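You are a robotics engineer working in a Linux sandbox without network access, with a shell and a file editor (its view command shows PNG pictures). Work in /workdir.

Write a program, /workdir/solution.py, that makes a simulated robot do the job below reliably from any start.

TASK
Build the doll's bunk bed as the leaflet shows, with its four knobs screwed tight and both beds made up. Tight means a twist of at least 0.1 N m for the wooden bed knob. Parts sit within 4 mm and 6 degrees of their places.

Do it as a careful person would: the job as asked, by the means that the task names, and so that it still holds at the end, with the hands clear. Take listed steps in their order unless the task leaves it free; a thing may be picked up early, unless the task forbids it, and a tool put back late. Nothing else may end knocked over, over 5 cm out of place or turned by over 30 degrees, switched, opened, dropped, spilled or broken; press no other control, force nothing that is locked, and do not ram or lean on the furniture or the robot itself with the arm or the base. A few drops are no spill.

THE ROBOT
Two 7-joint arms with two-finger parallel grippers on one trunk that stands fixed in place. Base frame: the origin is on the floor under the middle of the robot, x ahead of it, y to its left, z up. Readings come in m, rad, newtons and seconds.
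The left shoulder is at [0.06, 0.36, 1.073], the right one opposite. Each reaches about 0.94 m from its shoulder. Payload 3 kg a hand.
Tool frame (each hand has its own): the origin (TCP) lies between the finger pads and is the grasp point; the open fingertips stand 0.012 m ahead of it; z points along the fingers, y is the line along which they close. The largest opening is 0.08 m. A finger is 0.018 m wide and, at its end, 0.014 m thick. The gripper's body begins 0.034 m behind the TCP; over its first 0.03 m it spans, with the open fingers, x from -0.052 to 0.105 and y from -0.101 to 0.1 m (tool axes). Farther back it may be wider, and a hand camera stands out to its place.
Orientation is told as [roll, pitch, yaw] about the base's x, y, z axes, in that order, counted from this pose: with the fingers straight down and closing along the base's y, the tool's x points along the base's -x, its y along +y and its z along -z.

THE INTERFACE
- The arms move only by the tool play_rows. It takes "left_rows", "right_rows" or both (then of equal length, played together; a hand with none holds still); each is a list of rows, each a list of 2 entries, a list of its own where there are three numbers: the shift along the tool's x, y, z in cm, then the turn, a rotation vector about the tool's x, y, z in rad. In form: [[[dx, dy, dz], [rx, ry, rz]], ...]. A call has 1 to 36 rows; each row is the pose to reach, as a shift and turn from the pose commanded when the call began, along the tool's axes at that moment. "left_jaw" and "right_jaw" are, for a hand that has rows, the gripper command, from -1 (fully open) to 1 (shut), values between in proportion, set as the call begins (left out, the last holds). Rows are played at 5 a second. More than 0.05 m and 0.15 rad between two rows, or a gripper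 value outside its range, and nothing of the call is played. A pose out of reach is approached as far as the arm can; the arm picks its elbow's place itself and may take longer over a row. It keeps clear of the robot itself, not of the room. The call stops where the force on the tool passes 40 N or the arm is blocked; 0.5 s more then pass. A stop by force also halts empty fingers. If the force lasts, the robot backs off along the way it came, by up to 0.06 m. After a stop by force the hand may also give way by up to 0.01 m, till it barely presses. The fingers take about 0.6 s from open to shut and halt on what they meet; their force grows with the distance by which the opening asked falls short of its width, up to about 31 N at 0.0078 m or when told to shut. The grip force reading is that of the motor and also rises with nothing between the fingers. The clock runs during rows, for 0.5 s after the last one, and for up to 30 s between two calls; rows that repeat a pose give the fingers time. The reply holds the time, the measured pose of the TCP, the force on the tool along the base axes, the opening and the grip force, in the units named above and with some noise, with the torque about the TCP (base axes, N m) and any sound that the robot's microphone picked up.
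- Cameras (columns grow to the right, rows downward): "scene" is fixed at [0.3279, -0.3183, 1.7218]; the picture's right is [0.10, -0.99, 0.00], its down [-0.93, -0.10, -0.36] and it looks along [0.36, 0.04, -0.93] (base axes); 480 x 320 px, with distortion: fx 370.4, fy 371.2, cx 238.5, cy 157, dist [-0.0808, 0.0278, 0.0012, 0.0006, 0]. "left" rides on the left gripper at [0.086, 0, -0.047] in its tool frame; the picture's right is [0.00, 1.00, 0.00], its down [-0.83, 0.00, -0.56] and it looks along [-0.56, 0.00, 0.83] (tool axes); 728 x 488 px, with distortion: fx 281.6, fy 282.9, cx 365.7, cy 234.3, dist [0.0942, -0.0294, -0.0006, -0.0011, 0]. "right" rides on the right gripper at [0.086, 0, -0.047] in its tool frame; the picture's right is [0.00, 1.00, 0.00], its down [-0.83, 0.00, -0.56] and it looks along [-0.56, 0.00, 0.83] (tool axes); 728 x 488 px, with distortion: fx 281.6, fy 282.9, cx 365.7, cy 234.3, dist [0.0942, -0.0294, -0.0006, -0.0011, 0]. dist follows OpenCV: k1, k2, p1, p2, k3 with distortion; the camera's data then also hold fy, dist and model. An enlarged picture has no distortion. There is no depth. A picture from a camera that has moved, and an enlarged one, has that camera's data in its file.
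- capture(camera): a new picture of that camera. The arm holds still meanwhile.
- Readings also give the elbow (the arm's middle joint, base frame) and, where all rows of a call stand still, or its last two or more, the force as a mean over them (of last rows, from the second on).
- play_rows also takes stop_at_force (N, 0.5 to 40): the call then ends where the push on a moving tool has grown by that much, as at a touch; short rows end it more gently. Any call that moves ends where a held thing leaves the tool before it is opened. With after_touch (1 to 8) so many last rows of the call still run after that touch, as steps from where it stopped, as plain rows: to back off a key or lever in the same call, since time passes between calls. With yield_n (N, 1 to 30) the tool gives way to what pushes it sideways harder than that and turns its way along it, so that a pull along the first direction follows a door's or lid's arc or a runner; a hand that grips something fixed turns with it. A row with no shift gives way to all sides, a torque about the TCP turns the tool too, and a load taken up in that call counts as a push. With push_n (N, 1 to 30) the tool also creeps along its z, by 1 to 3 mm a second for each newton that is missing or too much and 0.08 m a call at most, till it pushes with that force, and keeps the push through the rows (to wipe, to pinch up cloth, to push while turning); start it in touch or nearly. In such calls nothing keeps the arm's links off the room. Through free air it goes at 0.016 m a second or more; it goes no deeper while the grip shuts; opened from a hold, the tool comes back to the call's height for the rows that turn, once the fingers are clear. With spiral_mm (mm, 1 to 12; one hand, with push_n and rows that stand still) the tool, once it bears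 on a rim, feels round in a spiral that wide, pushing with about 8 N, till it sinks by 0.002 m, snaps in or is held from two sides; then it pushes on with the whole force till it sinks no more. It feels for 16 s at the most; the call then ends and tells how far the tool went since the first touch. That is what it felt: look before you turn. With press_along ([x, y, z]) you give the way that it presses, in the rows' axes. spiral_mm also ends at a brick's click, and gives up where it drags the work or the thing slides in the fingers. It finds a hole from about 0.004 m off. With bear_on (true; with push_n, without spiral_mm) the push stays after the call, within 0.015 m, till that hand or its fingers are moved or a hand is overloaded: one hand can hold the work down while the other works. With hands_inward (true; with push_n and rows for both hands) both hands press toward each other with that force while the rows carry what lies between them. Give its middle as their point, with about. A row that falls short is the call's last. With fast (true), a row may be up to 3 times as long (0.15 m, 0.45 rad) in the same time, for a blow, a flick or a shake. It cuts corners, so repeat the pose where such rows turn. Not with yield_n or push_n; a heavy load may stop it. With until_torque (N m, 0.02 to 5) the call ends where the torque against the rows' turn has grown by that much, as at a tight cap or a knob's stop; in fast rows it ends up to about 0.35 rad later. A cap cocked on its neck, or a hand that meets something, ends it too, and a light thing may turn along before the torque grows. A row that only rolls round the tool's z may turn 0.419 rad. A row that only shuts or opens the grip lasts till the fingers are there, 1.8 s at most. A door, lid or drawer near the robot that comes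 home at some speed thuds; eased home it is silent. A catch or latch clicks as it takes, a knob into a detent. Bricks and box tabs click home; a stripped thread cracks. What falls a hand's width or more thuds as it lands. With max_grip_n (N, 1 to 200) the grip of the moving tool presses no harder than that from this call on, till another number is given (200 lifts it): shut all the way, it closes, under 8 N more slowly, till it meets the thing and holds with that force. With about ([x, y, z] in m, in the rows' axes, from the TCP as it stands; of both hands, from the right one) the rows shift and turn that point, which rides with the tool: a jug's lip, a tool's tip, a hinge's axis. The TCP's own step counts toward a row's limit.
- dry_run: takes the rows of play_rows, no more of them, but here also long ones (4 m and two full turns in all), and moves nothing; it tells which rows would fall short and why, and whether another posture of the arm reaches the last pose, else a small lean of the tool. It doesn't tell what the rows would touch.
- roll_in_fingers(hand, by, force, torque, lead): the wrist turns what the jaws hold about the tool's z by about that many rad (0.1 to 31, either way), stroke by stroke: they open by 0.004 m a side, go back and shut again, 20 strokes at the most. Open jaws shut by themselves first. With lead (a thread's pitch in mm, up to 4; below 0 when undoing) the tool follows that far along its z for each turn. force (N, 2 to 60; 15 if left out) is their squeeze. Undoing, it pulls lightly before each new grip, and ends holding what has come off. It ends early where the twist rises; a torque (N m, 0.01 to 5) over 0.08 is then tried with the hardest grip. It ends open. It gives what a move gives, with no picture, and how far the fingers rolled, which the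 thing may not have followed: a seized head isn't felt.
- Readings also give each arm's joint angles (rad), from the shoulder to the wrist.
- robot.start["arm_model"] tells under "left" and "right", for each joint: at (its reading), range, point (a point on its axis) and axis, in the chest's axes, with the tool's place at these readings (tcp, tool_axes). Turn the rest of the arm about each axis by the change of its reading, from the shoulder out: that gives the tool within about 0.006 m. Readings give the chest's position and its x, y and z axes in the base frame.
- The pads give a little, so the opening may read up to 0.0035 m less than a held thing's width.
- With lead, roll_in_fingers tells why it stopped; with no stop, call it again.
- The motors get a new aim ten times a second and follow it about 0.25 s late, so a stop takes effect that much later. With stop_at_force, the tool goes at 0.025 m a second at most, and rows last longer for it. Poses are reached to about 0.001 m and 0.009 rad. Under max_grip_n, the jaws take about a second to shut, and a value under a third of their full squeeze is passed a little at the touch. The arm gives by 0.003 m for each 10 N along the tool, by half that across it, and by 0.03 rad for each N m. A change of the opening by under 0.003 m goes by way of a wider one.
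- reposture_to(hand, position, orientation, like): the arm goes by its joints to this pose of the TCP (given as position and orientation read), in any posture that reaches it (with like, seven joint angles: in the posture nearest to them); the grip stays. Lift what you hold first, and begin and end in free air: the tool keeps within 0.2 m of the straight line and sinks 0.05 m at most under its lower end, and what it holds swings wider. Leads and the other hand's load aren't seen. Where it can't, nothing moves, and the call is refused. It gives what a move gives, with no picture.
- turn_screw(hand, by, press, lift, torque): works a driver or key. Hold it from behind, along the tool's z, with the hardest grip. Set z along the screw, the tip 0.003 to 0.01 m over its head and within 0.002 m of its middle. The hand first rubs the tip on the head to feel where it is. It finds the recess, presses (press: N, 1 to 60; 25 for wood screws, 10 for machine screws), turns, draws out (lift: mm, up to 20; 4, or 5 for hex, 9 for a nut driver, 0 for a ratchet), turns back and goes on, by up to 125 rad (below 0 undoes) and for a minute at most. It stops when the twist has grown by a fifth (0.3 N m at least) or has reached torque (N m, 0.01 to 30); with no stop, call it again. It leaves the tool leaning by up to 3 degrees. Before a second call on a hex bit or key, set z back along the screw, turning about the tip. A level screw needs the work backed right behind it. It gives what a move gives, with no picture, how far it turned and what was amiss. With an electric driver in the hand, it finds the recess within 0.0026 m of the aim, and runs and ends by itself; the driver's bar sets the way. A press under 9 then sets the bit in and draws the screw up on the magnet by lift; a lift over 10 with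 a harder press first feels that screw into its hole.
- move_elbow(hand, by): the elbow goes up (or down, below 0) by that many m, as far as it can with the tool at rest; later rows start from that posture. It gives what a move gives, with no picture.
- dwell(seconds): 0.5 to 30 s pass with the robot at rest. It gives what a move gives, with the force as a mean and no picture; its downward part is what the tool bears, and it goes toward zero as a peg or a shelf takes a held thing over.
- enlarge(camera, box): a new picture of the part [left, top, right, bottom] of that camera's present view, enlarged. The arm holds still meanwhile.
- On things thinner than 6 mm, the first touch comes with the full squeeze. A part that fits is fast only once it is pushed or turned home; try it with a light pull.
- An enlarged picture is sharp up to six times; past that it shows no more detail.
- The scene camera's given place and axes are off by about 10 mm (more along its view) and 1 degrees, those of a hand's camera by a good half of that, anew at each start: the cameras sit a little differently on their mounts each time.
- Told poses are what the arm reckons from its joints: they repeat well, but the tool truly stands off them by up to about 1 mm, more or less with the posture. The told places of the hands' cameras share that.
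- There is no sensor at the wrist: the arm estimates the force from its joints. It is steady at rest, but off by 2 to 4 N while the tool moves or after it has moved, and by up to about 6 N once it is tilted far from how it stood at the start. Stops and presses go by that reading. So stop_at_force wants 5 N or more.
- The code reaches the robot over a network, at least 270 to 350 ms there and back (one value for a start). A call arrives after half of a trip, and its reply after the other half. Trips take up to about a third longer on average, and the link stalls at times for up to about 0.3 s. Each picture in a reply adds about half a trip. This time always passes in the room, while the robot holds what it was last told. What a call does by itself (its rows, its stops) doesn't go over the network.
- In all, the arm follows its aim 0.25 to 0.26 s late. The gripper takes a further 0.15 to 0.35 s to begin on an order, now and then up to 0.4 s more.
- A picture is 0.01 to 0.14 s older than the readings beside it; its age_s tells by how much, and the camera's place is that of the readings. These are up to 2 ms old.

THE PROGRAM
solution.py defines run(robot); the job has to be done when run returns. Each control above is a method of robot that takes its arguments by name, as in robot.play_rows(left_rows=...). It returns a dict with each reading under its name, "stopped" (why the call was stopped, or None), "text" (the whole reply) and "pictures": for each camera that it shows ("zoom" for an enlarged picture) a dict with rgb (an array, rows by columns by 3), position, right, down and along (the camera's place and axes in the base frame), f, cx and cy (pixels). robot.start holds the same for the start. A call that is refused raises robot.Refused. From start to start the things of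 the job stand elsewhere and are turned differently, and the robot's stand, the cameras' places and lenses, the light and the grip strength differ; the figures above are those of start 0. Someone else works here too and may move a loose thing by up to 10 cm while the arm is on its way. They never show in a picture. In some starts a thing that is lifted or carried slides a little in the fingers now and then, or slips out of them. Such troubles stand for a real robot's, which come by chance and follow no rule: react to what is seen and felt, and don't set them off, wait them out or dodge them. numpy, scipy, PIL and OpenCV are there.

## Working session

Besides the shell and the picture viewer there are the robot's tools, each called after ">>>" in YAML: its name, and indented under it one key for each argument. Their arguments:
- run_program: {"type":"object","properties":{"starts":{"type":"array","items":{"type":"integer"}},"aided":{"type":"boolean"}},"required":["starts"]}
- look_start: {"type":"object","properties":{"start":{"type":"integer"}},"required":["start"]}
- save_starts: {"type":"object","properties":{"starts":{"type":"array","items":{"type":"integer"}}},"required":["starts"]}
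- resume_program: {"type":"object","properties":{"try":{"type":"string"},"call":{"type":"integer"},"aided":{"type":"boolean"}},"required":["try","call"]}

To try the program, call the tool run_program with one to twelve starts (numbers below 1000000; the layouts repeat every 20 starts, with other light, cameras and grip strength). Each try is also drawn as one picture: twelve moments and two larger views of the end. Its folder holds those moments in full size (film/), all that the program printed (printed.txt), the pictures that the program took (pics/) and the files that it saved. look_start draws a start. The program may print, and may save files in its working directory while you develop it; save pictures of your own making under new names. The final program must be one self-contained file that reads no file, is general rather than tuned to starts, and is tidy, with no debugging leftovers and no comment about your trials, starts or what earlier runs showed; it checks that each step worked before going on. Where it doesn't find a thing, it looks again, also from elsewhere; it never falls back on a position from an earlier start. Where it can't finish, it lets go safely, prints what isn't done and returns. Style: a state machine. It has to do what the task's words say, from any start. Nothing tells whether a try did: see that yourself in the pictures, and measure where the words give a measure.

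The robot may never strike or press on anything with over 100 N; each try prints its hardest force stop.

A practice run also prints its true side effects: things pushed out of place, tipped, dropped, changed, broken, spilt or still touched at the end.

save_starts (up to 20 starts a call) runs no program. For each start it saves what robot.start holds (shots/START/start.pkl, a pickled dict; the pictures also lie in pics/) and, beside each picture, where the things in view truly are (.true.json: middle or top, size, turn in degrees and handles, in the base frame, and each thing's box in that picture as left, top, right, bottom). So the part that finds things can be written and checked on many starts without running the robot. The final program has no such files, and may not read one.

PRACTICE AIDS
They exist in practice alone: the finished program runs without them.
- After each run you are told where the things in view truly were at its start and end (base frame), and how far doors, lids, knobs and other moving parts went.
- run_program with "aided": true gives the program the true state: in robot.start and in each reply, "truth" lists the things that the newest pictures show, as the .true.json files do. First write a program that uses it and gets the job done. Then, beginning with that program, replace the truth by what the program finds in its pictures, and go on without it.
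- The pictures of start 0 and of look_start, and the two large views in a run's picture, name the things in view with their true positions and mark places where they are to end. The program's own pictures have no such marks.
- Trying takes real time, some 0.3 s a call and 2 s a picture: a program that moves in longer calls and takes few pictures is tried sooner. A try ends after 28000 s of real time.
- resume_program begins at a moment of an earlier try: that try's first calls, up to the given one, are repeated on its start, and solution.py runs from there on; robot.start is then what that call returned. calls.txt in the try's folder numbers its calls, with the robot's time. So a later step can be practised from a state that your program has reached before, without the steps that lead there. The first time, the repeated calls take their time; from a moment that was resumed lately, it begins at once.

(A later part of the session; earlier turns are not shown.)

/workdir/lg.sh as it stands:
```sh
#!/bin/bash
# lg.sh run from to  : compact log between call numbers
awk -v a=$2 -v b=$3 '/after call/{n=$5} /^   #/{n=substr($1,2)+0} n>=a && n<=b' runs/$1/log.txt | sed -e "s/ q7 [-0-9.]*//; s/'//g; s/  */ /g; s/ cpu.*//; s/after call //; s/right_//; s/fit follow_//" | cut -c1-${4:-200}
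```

```bash
cd /workdir && cat src/d_job.py; cat src/z_dev.py; cat dev/t.py
```

```text
# ---------------------------------------------------------------- the job

STROKE = 2 * WRIST_RANGE
STROKE_SINK = THREAD_PITCH * STROKE / 360
FREE_STROKES = 5
KNOB_OPENING = 32
KNOB_SEAT = 16
TIGHT = 0.22
MOST_TRIES = 7


class Job:
    """The state machine: each state is a method that does one thing and returns the next state."""

    def __init__(self, robot):
        readings = dict(robot.start)
        self.left, self.right = Arm(robot, "left", readings), Arm(robot, "right", readings)
        self.first_pictures = list(robot.start["pictures"].values())
        self.board = None
        self.holders, self.loose, self.built = [], [], []
        self.steps = list(LEAFLET)
        self.slack_knobs = []
        self.part = None        # the part of the present step
        self.move = None        # the plan for it
        self.grip = None        # its pose in the tool frame while it is held
        self.tries = 0

    def run(self):
        state = self.find_board
        while state:
            try:
                state = state()
            except Trouble as trouble:
                print(f"{state.__name__}: {trouble}")
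                self.tries += 1
                state = None if state == self.give_up else self.recover if self.tries < MOST_TRIES else self.give_up

    # -- what is known

    @property
    def standing(self):
        """Everything on the board."""
        return self.holders + self.built + self.loose

    @property
    def scene(self):
        return [self.board, *self.standing]

    @property
    def step(self):
        return self.steps[0]

    def base(self, kind):
        return next(thing for thing in [self.board, *self.built] if thing.kind is kind)

    @property
    def goal(self):
        return self.base(self.step.base).pose @ self.step.place

    def along_board(self, pose):
        """Of a pose and its half turn, the one whose front is the board's front."""
        return pose if pose[:3, 0] @ self.board.pose[:3, 0] > 0 else pose @ turn(z=180)

    # -- moving about

    def travel(self, arm, goal, gap=15, opening=None):
        """Goes up, across and down to the goal, or to as near above it as leaves a gap to everything."""
        points = hand_points(max(arm.opening, opening or 0))
        if self.grip is not None and arm is self.right:
            points = np.vstack([points, place(self.grip, self.part.model.points)])
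        relief, start = Relief(self.board, self.standing), arm.pose
        end = raised(goal, max(0, gap - arm.clearance(relief, goal, points, wide=True)))
        height = max(pose[2, 3] + 15 - arm.clearance(relief, pose, points, wide=True)
                     for pose in [start, *arm.path(start, end, 15)])
        arm.move(*(raised(pose, max(0, height - pose[2, 3])) for pose in (start, end)), end, opening=opening)

    def rise(self, arm, gap=25):
        self.travel(arm, arm.pose, gap)

    def park(self, arm):
        home = tool_pose(arm.shoulder + (290, 90 * arm.outward, 30), 0)
        arm.move(raised(arm.pose, max(0, home[2, 3] - 40 - arm.pose[2, 3])), home)

    def look_from(self, target, distance, yaw, slope):
        """A picture of a point of the board, with the heading counted from the board's length."""
        pose = self.board.pose
        self.travel(self.right, looking_at(place(pose, target), distance, heading(pose[:3, 0]) + yaw, slope))
        return self.look()

    def look(self):
        view = self.right.look()
        if self.grip is not None:
            view.screens.append(Thing(self.part.model, self.right.pose @ self.grip))
        return view

    def overview(self):
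        places = sorted((-230, 0, 190), key=lambda x: np.linalg.norm(place(self.board.pose, (x, 0, 0))
                                                                     - self.right.pose[:3, 3]))
        return [self.look_from((x, 40, 0), 390, 90, 72) for x in sorted(places, reverse=bool(places[0] > 0))]

    # -- keeping track of things

    def follow_bed(self, views, frame, about):
        """Fits one frame of the bed and the posts, most exactly near a point, and moves the rest with them."""
        self.move_bed(shift(z=self.board.pose[2, 3] - self.built[0].pose[2, 3]))
        frame_and_posts = [frame] + [thing for thing in self.built if thing.kind is POST]
        before = [thing.pose for thing in frame_and_posts]
        support = fit(views, self.scene, frame_and_posts, (4, 4, 0.4, 0, 0, 2), pivot=shift(*about))
        change = frame.pose @ inverse(before[0])
        for thing, pose in zip(frame_and_posts, before):
            thing.pose = pose
        if support > 0.55:
            self.move_bed(change)
        return support

    def move_bed(self, change):
        for thing in self.built:
            thing.pose = change @ thing.pose

    def find_bed(self, views):
        frame = self.built[0]
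        rest = [thing for thing in self.scene if thing not in self.built]
        model = merged(self.built, frame.pose)
        plan = Plan(views, self.board.pose, BOARD_HALF - 40)
        facing = heading((inverse(self.board.pose) @ frame.pose)[:3, 0])
        _, support, pose = best_match(views, rest, model, plan, headings=(facing - 90, facing + 90))
        if support < 0.5:
            raise Trouble("the bed is not to be seen")
        self.move_bed(pose @ inverse(frame.pose))

    def follow_part(self, views, part):
        """Fits a loose part about where it was, whichever way round it is."""
        with_holder = [part, part.holder] if part.holder else [part]
        support = fit(views, self.scene, with_holder, (5, 5, 0, 0, 0, 5), reach=4)
        if part.kind.lookalike is not None:
            others = [thing for thing in self.scene if thing is not part]
            rivals = [Thing(part.model, pose) for pose in (part.pose, part.pose @ part.kind.lookalike)]
            same, turned_round = (fit(views, others, [rival], (1, 1, 0, 0, 0, 1), reach=1.5) for rival in rivals)
            if turned_round > same + 0.015:
                part.pose = rivals[1].pose
                support = fit(views, self.scene, with_holder, (3, 3, 0, 0, 0, 3))
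        return support

    def find_part(self, views, kind, plan):
        """Adds the best match for a part of this kind to the loose parts; returns whether there was one."""
        headings = (0, 360 / len(kind.model.twins))
        part, quality = Thing(kind.model, np.eye(4), kind), 0
        if kind.holder and sum(h.model is kind.holder for h in self.holders) < sum(s.kind is kind for s in LEAFLET):
            pair = merged([Thing(kind.holder, np.eye(4)), Thing(kind.model, shift(z=kind.in_holder))], np.eye(4))
            quality, _, pose = best_match(views, self.scene, pair, plan, headings=headings)
            part.pose, part.holder = raised(pose, kind.in_holder), Thing(kind.holder, pose)
        for rest in kind.rests:
            if quality < (0.35 if part.holder else 0.6):
                better, _, pose = best_match(views, self.scene, kind.model, plan, rest,
                                             headings if rest[2, 2] == 1 else (0, 360))
                if better > quality:
                    quality, part.pose, part.holder = better, pose, None
        if quality < 0.33:
            return False
        self.loose.append(part)
        self.holders += [part.holder] if part.holder else []
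        self.follow_part(views, part)
        return True

    def missing(self, kind):
        wanted = sum(step.kind is kind and step.base is not BOARD for step in self.steps)
        held = [self.part] if self.grip is not None else []
        return wanted - sum(part.kind is kind for part in self.loose + held)

    def take_stock(self, views):
        """Checks the bed and each loose part in views of the whole board, and seeks those that are not in place."""
        if self.follow_bed(views, self.built[0], self.built[0].pose[:3, 3]) < 0.75:
            self.find_bed(views)
        for part in list(self.loose):
            if self.follow_part(views, part) < (0.55 if part.holder else 0.85):
                self.loose.remove(part)
        for kind in (UPPER_FRAME, MATTRESS, BLUE_PILLOW, PURPLE_PILLOW, GUARD_RAIL, POST, LADDER, KNOB):
            while self.missing(kind) > 0:
                if not self.find_part(views, kind, Plan(views, self.board.pose, BOARD_HALF, self.standing)):
                    break

    def follow_held(self, views):
        """Fits the held part in the fingers: they keep it from shifting or turning across the pads."""
        tool = self.right.pose
        self.part.pose = tool @ self.grip
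        for view in views:
            view.screens.pop()
        pivot = shift(*place(self.part.pose, self.move.point)) @ shift(*-tool[:3, 3]) @ tool
        support = fit(views, self.scene, [self.part], (1, 0.6, 1, 0.3, 1, 0.5), reach=2, pivot=pivot)
        for view in views:
            view.screens.append(Thing(self.part.model, self.part.pose))
        self.grip = inverse(tool) @ self.part.pose
        return support

    def still_held(self):
        if self.right.opening < self.move.width - 3.5:
            self.grip = None
            raise Trouble(f"the {self.part.kind.name} slipped out of the fingers")

    # -- states: getting to know the board

    def find_board(self):
        self.park(self.left)
        views = [View(picture) for picture in self.first_pictures]
        for yaw in (None, -30, 30, 0):
            if yaw is not None:
                self.right.move(tool_pose(self.right.shoulder + (380, 100, 60), yaw, 10))
                views += [self.right.look(), View(self.right.call("capture", camera="scene")["pictures"]["scene"])]
            score, pose = search_board(views)
            if score > 0.6:
                self.board = Thing(BOARD.model, pose, BOARD)
                return self.calibrate_camera
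        raise Trouble("the green board is not to be seen")

    def calibrate_camera(self):
        """Finds how the camera sits on the hand, from the lower frame as seen from several sides."""
        views = self.overview()
        for reach in (30, 10):
            fit(views, [], [self.board], (50, 50, 50, 0, 0, 10), reach)
        plan = Plan(views, self.board.pose, BOARD_HALF - 40)
        _, support, pose = best_match(views, [self.board], LOWER_FRAME.model, plan, headings=(-90, 90),
                                      freedom=(20, 20, 5, 0, 0, 10))
        if support < 0.4:
            raise Trouble("the lower frame is not to be seen")
        frame = Thing(LOWER_FRAME.model, pose, LOWER_FRAME)
        middle = place(inverse(self.board.pose) @ pose, (0, 0, 30))
        close = [self.right.zoom(self.look_from(middle, 245, yaw, slope), frame.corners)
                 for yaw, slope in ((150, 60), (90, 75), (10, 56))]
        sightings = []
        for view in views + close:
            _, support, seen = best_match([view], [self.board], frame.model, Plan([view], pose, (16, 16)),
                                          headings=(-4, 4), freedom=(20, 20, 20, 2, 2, 5))
            if support > 0.65:
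                sightings.append((view, seen))
        if len(sightings) < 5:
            raise Trouble("the lower frame does not show clearly")
        correction, frame.pose, error = calibrate(sightings, pose)
        if error > 0.6:
            raise Trouble("the views of the lower frame do not agree")
        self.right.correction = correction
        for view in views:
            view.pose = view.told @ correction
        self.board.pose[2, 3] = frame.pose[2, 3]
        fit(views, [], [self.board], ON_A_LEVEL, 6)
        self.built = [frame]
        self.take_stock(views)
        return self.choose

    def survey(self):
        """Looks over the whole board, and if the next part does not show, from more sides."""
        views = self.overview()
        self.take_stock(views)
        for target, yaw in (((-150, 60, 0), 20), ((0, 90, 0), 120), ((150, 60, 0), 160)):
            if self.grip is not None or any(part.kind is self.step.kind for part in self.loose):
                return self.choose if self.grip is None else self.carry
            views.append(self.look_from(target, 330, yaw, 80))
            self.take_stock(views)
        if any(part.kind is self.step.kind for part in self.loose):
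            return self.choose
        raise Trouble(f"no {self.step.kind.name} is to be seen")

    # -- states: putting a part in its place

    def choose(self):
        self.steps = [step for step in self.steps if step.base is not BOARD]
        if self.slack_knobs and self.step.kind is not KNOB:
            return self.tighten_knobs
        if not self.steps:
            return self.finish
        parts = [part for part in self.loose if part.kind is self.step.kind]
        if not parts:
            return self.survey
        parts.sort(key=lambda part: difference(part.pose, self.built[0].pose)[0])
        for detour, self.part in itertools.product((False, True), parts):
            others = [thing for thing in self.standing if thing is not self.part]
            task = self.right, self.part, self.goal, others, self.board, self.step.kind is KNOB
            aside, self.move = plan_detour(*task) if detour else (None, plan_move(*task))
            if self.move:
                if detour:
                    self.steps.insert(0, Step(self.step.kind, BOARD, inverse(self.board.pose) @ aside))
                return self.approach
        raise Trouble(f"there is no way to take the {self.step.kind.name}")

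    def approach(self):
        """Goes over the part and looks whether it is still there."""
        part, expected = self.part, self.part.pose
        self.travel(self.right, part.pose @ self.move.hold, 28, self.move.width + part.kind.slack[0])
        views = [self.look()]
        if self.follow_part(views, part) < (0.55 if part.holder or self.tries else 0.8):
            raise Trouble(f"the {part.kind.name} is not where it was")
        distance, angle = difference(expected, part.pose)
        return self.grasp if distance < 6 and angle < 6 else self.choose

    def grasp(self):
        arm, part = self.right, self.part
        pick = part.pose @ self.move.hold
        arm.move(raised(pick, arm.pose[2, 3] - pick[2, 3] - 10))
        if arm.feel_to(pick, 8) and difference(arm.pose, pick)[0] > 3:
            raise Trouble(f"the fingers met something over the {part.kind.name}")
        arm.set_fingers(0, max_grip_n=part.kind.squeeze)
        if abs(arm.opening - self.move.width + 0.7) > 2.5:
            arm.set_fingers(self.move.width + part.kind.slack[0])
            raise Trouble(f"the fingers missed the {part.kind.name}")
        grip = inverse(arm.pose) @ part.pose
        self.grip = shift(y=-place(grip, self.move.point)[1]) @ grip
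        self.loose.remove(part)
        part.holder = None
        arm.move(raised(arm.pose, 30), stride=10)
        return self.carry

    def put_pose(self, height=0.0):
        """The tool's pose that has the held part at its goal, or some height above it."""
        return raised(self.goal @ self.move.twin @ inverse(self.grip), height)
< truncated lines 316-339 >
...        if height > 2 and arm.feel_to(over, 8):
                raise Trouble(f"the {self.part.kind.name} met something over its place")
        raise Trouble(f"the {self.part.kind.name} does not come to rest over its place")

    def seat(self):
        arm, step = self.right, self.step
        firm = step.pegged or step.kind is KNOB
        arm.follow(arm.path(arm.pose, self.put_pose(step.depth + 3), 2.0)
                   + arm.path(self.put_pose(step.depth + 3), self.put_pose(-3 if firm else 0), 4.0), stop_at_force=6)
        for feeling_round in ({}, {"spiral_mm": 2.5}):
            if step.pegged and arm.pose[2, 3] > self.put_pose(2.5)[2, 3]:
                arm.press(9, rows=10, **feeling_round)
        self.still_held()
        if arm.pose[2, 3] > self.put_pose(3)[2, 3]:
            raise Trouble(f"the {step.kind.name} does not go in")
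        return self.run_down if step.kind is KNOB and step.base is not BOARD else self.release

    def run_down(self):
        """Screws the knob most of the way down, which takes too little twist to move the bed."""
        arm = self.right
        arm.roll(arm.attitude(arm.pose)[2] + WRIST_RANGE, STROKE_SINK + 0.5)
        for _ in range(FREE_STROKES - 1):
            arm.roll(-STROKE, arm.pose[2, 3] - self.goal[2, 3] - 12, wait=3, opening=KNOB_OPENING)
            if arm.roll(STROKE, STROKE_SINK, wait=3, opening=0):
                break
        return self.release

    def release(self):
        arm, part = self.right, self.part
        arm.set_fingers(self.move.width + part.kind.slack[1])
        part.pose, self.grip = self.goal @ self.move.twin, None
        if part.kind is KNOB and self.step.base is not BOARD:
            part.pose = raised(part.pose, -FREE_STROKES * STROKE_SINK)
        (self.loose if self.step.base is BOARD else self.built).append(part)
        self.rise(arm)
        return self.check

    def check(self):
        """Looks whether the part sits as it should."""
        part, step = self.part, self.step
        if step.base is BOARD:
            return self.choose
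        views = [self.look()]
        self.follow_bed(views, self.base(step.base), part.pose[:3, 3])
        expected = part.pose
        support = fit(views, self.scene, [part], (1, 1, 2, 1, 1, 3) if step.pegged or part.kind is KNOB else ON_A_LEVEL)
        distance, angle = difference(expected, part.pose)
        if support < 0.55 or distance > 3 or angle > 4:
            self.built.remove(part)
            self.loose.append(part)
            raise Trouble(f"the {part.kind.name} does not sit right")
        if step.pegged or part.kind is KNOB:
            part.pose = expected
        if part.kind is KNOB:
            self.slack_knobs.append((part, step))
        self.steps.pop(0)
        self.tries = 0
        return self.choose

    # -- states: tightening

    def hold_bed(self, arm, end):
        """Presses on the rail at the head end (-1) or the foot end (1), leaning away from the other hand."""
        frame = self.base(UPPER_FRAME)
        touch = frame.pose @ tool_pose((81.6 * end, 0, 29), 90 + 90 * end, -20)
        self.travel(arm, touch, 10, opening=0)
        if not arm.feel_to(raised(touch, -6)) or difference(arm.pose, touch)[0] > 5:
            raise Trouble(f"the {arm.side} hand does not feel the bed")
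        arm.press(10, rows=6, bear_on=True)

    def tighten(self, arm, knob, step):
        """Turns a knob till the twist rises, pressing on it so that its post does not turn along."""
        frame = self.base(UPPER_FRAME)
        seat = place(frame.pose, (*step.place[:2, 3], KNOB_SEAT))
        grip = arm.upright(seat + (0, 0, 17.5), WRIST_RANGE)
        self.travel(arm, grip, 10, KNOB_OPENING + 6)
        if arm is self.right:
            self.follow_bed([self.look()], frame, seat)
            seat = place(frame.pose, (*step.place[:2, 3], KNOB_SEAT))
            grip = arm.upright(seat + (0, 0, 17.5), WRIST_RANGE)
            arm.move(raised(grip, arm.pose[2, 3] - grip[2, 3] - 4))
        if arm.feel_to(grip, 8) and difference(arm.pose, grip)[0] > 3:
            raise Trouble("the fingers met something over a knob")
        for stroke in range(7):
            arm.set_fingers(0, max_grip_n=200)
            if abs(arm.opening - 21.3) > 2.5:
                raise Trouble("the fingers missed a knob")
            arm.roll(-4, stride=2.1)
            arm.play([(0, 0, 3, 0, 0, 0)])
            stopped = arm.roll(STROKE - 5, STROKE_SINK, stride=14, until_torque=TIGHT)
            arm.set_fingers(KNOB_OPENING)
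            arm.move(arm.upright(grip[:3, 3], arm.attitude(arm.pose)[2]))
            if stopped or stroke > 3:
                reply = arm.call("roll_in_fingers", hand=arm.side, by=1.5, force=30, torque=TIGHT)
                if "rose to the torque" in (reply["stopped"] or ""):
                    knob.pose = shift(*seat)
                    return
            arm.roll(arm.attitude(arm.pose)[2] - WRIST_RANGE)
            arm.move(grip)
        raise Trouble("a knob does not get tight")

    def tighten_knobs(self):
        """One hand keeps the bed from turning while the other tightens the two knobs at the far end."""
        for worker, helper, end in ((self.right, self.left, 1), (self.left, self.right, -1)):
            knobs = [(knob, step) for knob, step in self.slack_knobs if step.place[0, 3] * end > 0]
            if knobs:
                self.travel(worker, worker.upright(place(self.base(UPPER_FRAME).pose, (130 * end, 0, 70)), 90))
                self.hold_bed(helper, -end)
            for knob, step in knobs:
                self.tighten(worker, knob, step)
                self.slack_knobs.remove((knob, step))
                self.rise(worker)
            self.rise(helper)
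        self.park(self.left)
        self.tries = 0
        return self.choose

    # -- states: trouble, and the end

    def recover(self):
        if not self.built:
            return self.find_board
        if self.grip is not None:
            self.still_held()
            self.rise(self.right)
            return self.survey
        for arm in (self.left, self.right):
            if arm.opening > 2:
                arm.set_fingers(min(arm.opening + 8, 80))
            self.rise(arm)
        self.park(self.left)
        return self.survey

    def give_up(self):
        print("Not done:", ", ".join([step.kind.name for step in self.steps if step.base is not BOARD]
                                     + ["tightening a knob"] * len(self.slack_knobs)))
        for arm in (self.left, self.right):
            self.park(arm)

    def finish(self):
        self.park(self.right)
        print("The bunk bed is built.")


def run(robot):
    Job(robot).run()


# ======================================================== development only
import pickle, time, os, sys, traceback
np.set_printoptions(precision=1, suppress=True, linewidth=220)
KINDS={k.name:k for k in (BOARD,LOWER_FRAME,UPPER_FRAME,MATTRESS,BLUE_PILLOW,PURPLE_PILLOW,POST,KNOB,LADDER,GUARD_RAIL)}
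BP=shift(647,-222.5,729)@turn(z=-45)
def rel(p,base=None):
    q=inverse(BP if base is None else base)@p; return np.r_[q[:3,3],rotation_vector(q)]
LOG=open('log.txt','w'); DEV={'n':0,'job':None,'pic':0,'fit':0,'truth':None}
def log(*a): print(*a,file=LOG,flush=True)
def pack(t): 
    if t is None: return None
    name=t.kind.name if t.kind else next(('H',k.name) for k in KINDS.values() if k.holder is t.model)
    return (name,t.pose)
def pstep(s): return LEAFLET.index(s) if s in LEAFLET else (s.kind.name,s.place)
def ustep(s): return LEAFLET[s] if isinstance(s,int) else Step(KINDS[s[0]],BOARD,s[1])
def dump(job,state):
    things=[job.board]+job.standing+([job.part] if job.part and job.part not in job.standing else [])
    ix=lambda t: None if t is None else things.index(t)
    d=dict(state=state,things=[pack(t) for t in things],holder=[ix(t.holder) if t else None for t in things],holders=[ix(t) for t in job.holders],loose=[ix(t) for t in job.loose],built=[ix(t) for t in job.built],
       part=ix(job.part),steps=[pstep(s) for s in job.steps],slack=[(ix(k),pstep(s)) for k,s in job.slack_knobs],grip=job.grip,move=None if job.move is None else dict(job.move.__dict__),
       corr=job.right.correction,gains=job.right.gains,readings={k:v for k,v in job.right.readings.items() if k not in('pictures','truth')},tries=job.tries,n=DEV['n'],extra={k:v for k,v in job.__dict__.items() if isinstance(v,(int,float,bool,str))})
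    return d
def restore(job,d):
    T=[Thing(KINDS[n[1]].holder,p) if isinstance(n,tuple) else Thing(KINDS[n].model,p,KINDS[n]) for n,p in d['things']]
    for t,h in zip(T,d['holder']): t.holder=None if h is None else T[h]
    job.board=T[0]; job.holders,job.loose,job.built=([T[i] for i in d[k]] for k in('holders','loose','built'))
    job.part=None if d['part'] is None else T[d['part']]; job.steps=[ustep(s) for s in d['steps']]; job.slack_knobs=[(T[k],ustep(s)) for k,s in d['slack']]
    job.grip=d['grip']; job.move=None if d['move'] is None else Move(**d['move']); job.right.correction=d['corr']; job.right.gains=d['gains']; job.__dict__.update(d['extra']); DEV['n']=d['n']
_call=Arm.call
def call(self,control,**a):
    DEV['n']+=1
    try: r=_call(self,control,**a)
    except Trouble as e: log('   REFUSED',e); raise
    if 'truth' in r and control in('capture',): DEV['truth']=r['truth']
    if control not in('capture','enlarge'):
        ex=[l[:150] for l in r['text'].split('\n') if not l.startswith(('left_','right_','chest','t:','right joints','left joints','stopped')) and l.strip()]
        rows=a.get(self.side+'_rows',[])
        log(f"   #{DEV['n']} t={r.get('t')} {self.side[0]} {control if control!='play_rows' else len(rows)}",{k:(round(v,2) if isinstance(v,float) else v) for k,v in a.items() if not k.endswith('rows') and k!='press_along'},rel(self.pose)[:3],'wr',round(self.attitude(self.pose)[2]),'q7',r[self.side+'_joint angles'][6],'w',round(self.opening,1),'F',r[self.side+'_ft_force'],'Tz',r[self.side+'_torque'][2],(r['stopped'] or '')[:130],ex or '')
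    return r
Arm.call=call
_view=Arm.view
def view(self,picture):
    v=_view(self,picture); v.n=DEV['n']; v.raw=picture; v.tool=self.pose; v.opening=self.opening
    pickle.dump(dict(pic={**picture,'rgb':cv2.imencode('.png',picture['rgb'])[1]},tool=self.pose,opening=self.opening,truth=DEV['truth']),open(f'v{v.n:03d}.pkl','wb'))
    return v
Arm.view=view
_fit=fit
def fit(views,scene,things,*a,**k):
    p0=things[0].pose; s=_fit(views,scene,things,*a,**k)
    if things[0].kind:
        who=sys._getframe(1).f_code.co_name; t=things[0]; job=DEV['job']
        log(f'      fit {who} {t.kind.name} v{[v.n for v in views]} sup {s:.2f}',rel(t.pose),'moved',rel(t.pose,p0))
        if len(views)<3:
            for v in views:
                im=getattr(v,'drawn',None)
                if im is None: im=v.drawn=np.ascontiguousarray(v.rgb.clip(0,255).astype(np.uint8))
                o=outline(v,scene+[x for x in things if x not in scene],things)
                if len(o[0]):
                    off,tr,den=match_edges(v,*o,0.4)
                    for p,d,w,x in zip(v.project(o[0])[0],off,tr,den):
                        cv2.circle(im,tuple(np.round(p*16).astype(int)),12,(0,255,0) if w>0.2 and abs(d)<1.5 else (255,0,0) if x else (255,255,0),-1,cv2.LINE_AA,4)
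                cv2.imwrite(f'v{v.n:03d}.jpg',im[::-1,::-1,::-1])
    return s
_bm=best_match
def best_match(views,scene,model,plan,*a,**k):
    r=_bm(views,scene,model,plan,*a,**k)
    log('      match',next((x.name for x in KINDS.values() if x.model is model),'composite'),round(r[0],2),round(r[1],2),rel(r[2])); return r
_cal=calibrate
def calibrate(*a):
    r=_cal(*a); log('      calibrate',rel(r[0],np.eye(4)),rel(r[1]),round(r[2],2)); return r
RESUME=None; STOP=None
def run(robot):
    start=robot.start
    class R:
        Refused=robot.Refused
        def __getattr__(s,k): return getattr(robot,k)
    r=R(); d=None
    if RESUME and start.get('t',1)>0:
        d=pickle.load(open(RESUME,'rb')); r.start={**d['readings'],**{k:v for k,v in start.items() if k!='pictures'},'pictures':{}}
    job=DEV['job']=Job(r)
    if d: restore(job,d)
    for name in 'find_board calibrate_camera survey choose approach grasp carry align seat run_down release check tighten_knobs recover give_up finish inspect regrip'.split():
        if not hasattr(job,name): continue
        def wrap(f,name):
            def g():
                log(f"== {name} after call {DEV['n']} step {job.steps[0].kind.name if job.steps else None}/{len(job.steps)} cpu {time.process_time():.0f}")
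                if job.built: pickle.dump(dump(job,name),open(f"s{DEV['n']:03d}_{name}.pkl",'wb'))
                if STOP and STOP(job,name): return None
                try: return f()
                except Trouble as e: log('TROUBLE',e); raise
            g.__name__=name; return g
        setattr(job,name,wrap(getattr(job,name),name))
    if d: job.find_board_,job.find_board=job.find_board,getattr(job,d['state'])
    try: job.run()
    except Exception: log(traceback.format_exc()); raise
    print('t',job.right.readings['t'],'calls',DEV['n'],'cpu',round(time.process_time()))
import sys,pickle,glob,importlib,os,time
import numpy as np, cv2
os.chdir('/tmp')
for f in sorted(glob.glob('/workdir/src/[a-z]_*.py')): exec(compile(open(f).read(),f,'exec'))
os.chdir('/workdir')
fit=_fit
np.set_printoptions(precision=2,suppress=True,linewidth=200)
ST0=pickle.load(open('/workdir/shots/0/start.pkl','rb'))
def loadjob(run,pat):
    f=sorted(glob.glob(f'/workdir/runs/{run}/s{pat}*.pkl'))[0]; d=pickle.load(open(f,'rb'))
    class R: start={**d['readings'],'pictures':{}}; Refused=Exception
    job=Job(R); restore(job,d); DEV['job']=job; return job
def loadview(run,n,job):
    d=pickle.load(open(f'/workdir/runs/{run}/v{n:03d}.pkl','rb')); p=dict(d['pic']); p['rgb']=cv2.imdecode(p['rgb'],1)
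    v=View(p,job.right.correction,job.right.gains,[Thing(Model(finger_shapes(d['opening'])),d['tool'])]); v.n=n; v.tool=d['tool']; v.truth=d['truth']; v.opening=d['opening']
    if job.grip is not None: v.screens.append(Thing(job.part.model,d['tool']@job.grip))
    return v
def draw(v,scene,things,reach=0.4):
    im=np.ascontiguousarray(v.rgb.clip(0,255).astype(np.uint8))
    scene=scene+[t for t in things if t not in scene]
    o=outline(v,scene,things)
    if len(o[0]):
        off,tr,den=match_edges(v,*o,reach); px=v.project(o[0])[0]
        for p,n,d,t,x in zip(px,o[1],off,tr,den):
            c=(0,255,0) if t>0.2 and abs(d)<1.5 else (255,0,0) if x else (255,255,0)
            cv2.circle(im,tuple(np.round(p*16).astype(int)),12,c,-1,cv2.LINE_AA,4)
    return im[::-1,::-1,::-1]
def sheet(ims,cols=2,name='m1',size=(728,488)):
    ims=[cv2.resize(np.ascontiguousarray(i),size) for i in ims]
    while len(ims)%cols: ims.append(ims[0]*0)
    cv2.imwrite(f'/workdir/pics/{name}.png',np.vstack([np.hstack(ims[i:i+cols]) for i in range(0,len(ims),cols)]))
```

```bash
cd /workdir && sed -n 310,345p src/d_job.py; ls runs runs/018 | head -80; nproc; free -g
```

```text
        arm.move(raised(arm.pose, 30), stride=10)
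        return self.carry

    def put_pose(self, height=0.0):
        """The tool's pose that has the held part at its goal, or some height above it."""
        return raised(self.goal @ self.move.twin @ inverse(self.grip), height)

    def carry(self):
        self.still_held()
        aside = self.step.stand_off * (-1 if self.move.point[1] > 0 else 1) * self.goal[:3, 1]
        self.travel(self.right, shift(*aside) @ self.put_pose(self.step.depth + 6), gap=8)
        return self.align

    def align(self):
        """Brings the part just over its place, by looking at both in the same picture."""
        arm, step = self.right, self.step
        for first in (True, False, False, False):
            self.still_held()
            views = [self.look()]
            self.follow_held(views)
            if step.base is not BOARD and (first or not step.stand_off):
                if self.follow_bed(views, self.base(step.base), self.goal[:3, 3]) < (0.55 if self.tries else 0.65):
                    raise Trouble("the bed is not where it was")
            over = self.put_pose(step.depth + 6)
            distance, angle = difference(arm.pose, over)
            if distance < 5 and angle < 3:
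                return self.seat
            height = max(arm.pose[2, 3] - over[2, 3], 0)
            arm.move(raised(over, height), stride=15)
            if height > 2 and arm.feel_to(over, 8):
                raise Trouble(f"the {self.part.kind.name} met something over its place")
        raise Trouble(f"the {self.part.kind.name} does not come to rest over its place")

    def seat(self):
        arm, step = self.right, self.step
        firm = step.pegged or step.kind is KNOB
runs:
002_start1
003_start0
004_start0
005_start0
006_start0
007_start0
008_start0
009_start0
010_start0
011_start0
012_start1
012_start16
012_start17
012_start2
012_start3
012_start4
013_start0
014_start0
014_start1
014_start2
015_start3
015_start4
015_start5
016_start3
017_start3
018_start3
2
               total        used        free      shared  buff/cache   available
Mem:               3           0           3           0           0           3
Swap:              0           0           0ls: cannot access 'runs/018': No such file or directory
```

```bash
cd /workdir && ./lg.sh 018 0 2000 190 | head -260
```

```text
awk: fatal: cannot open file `runs/018/log.txt' for reading: No such file or directory
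```

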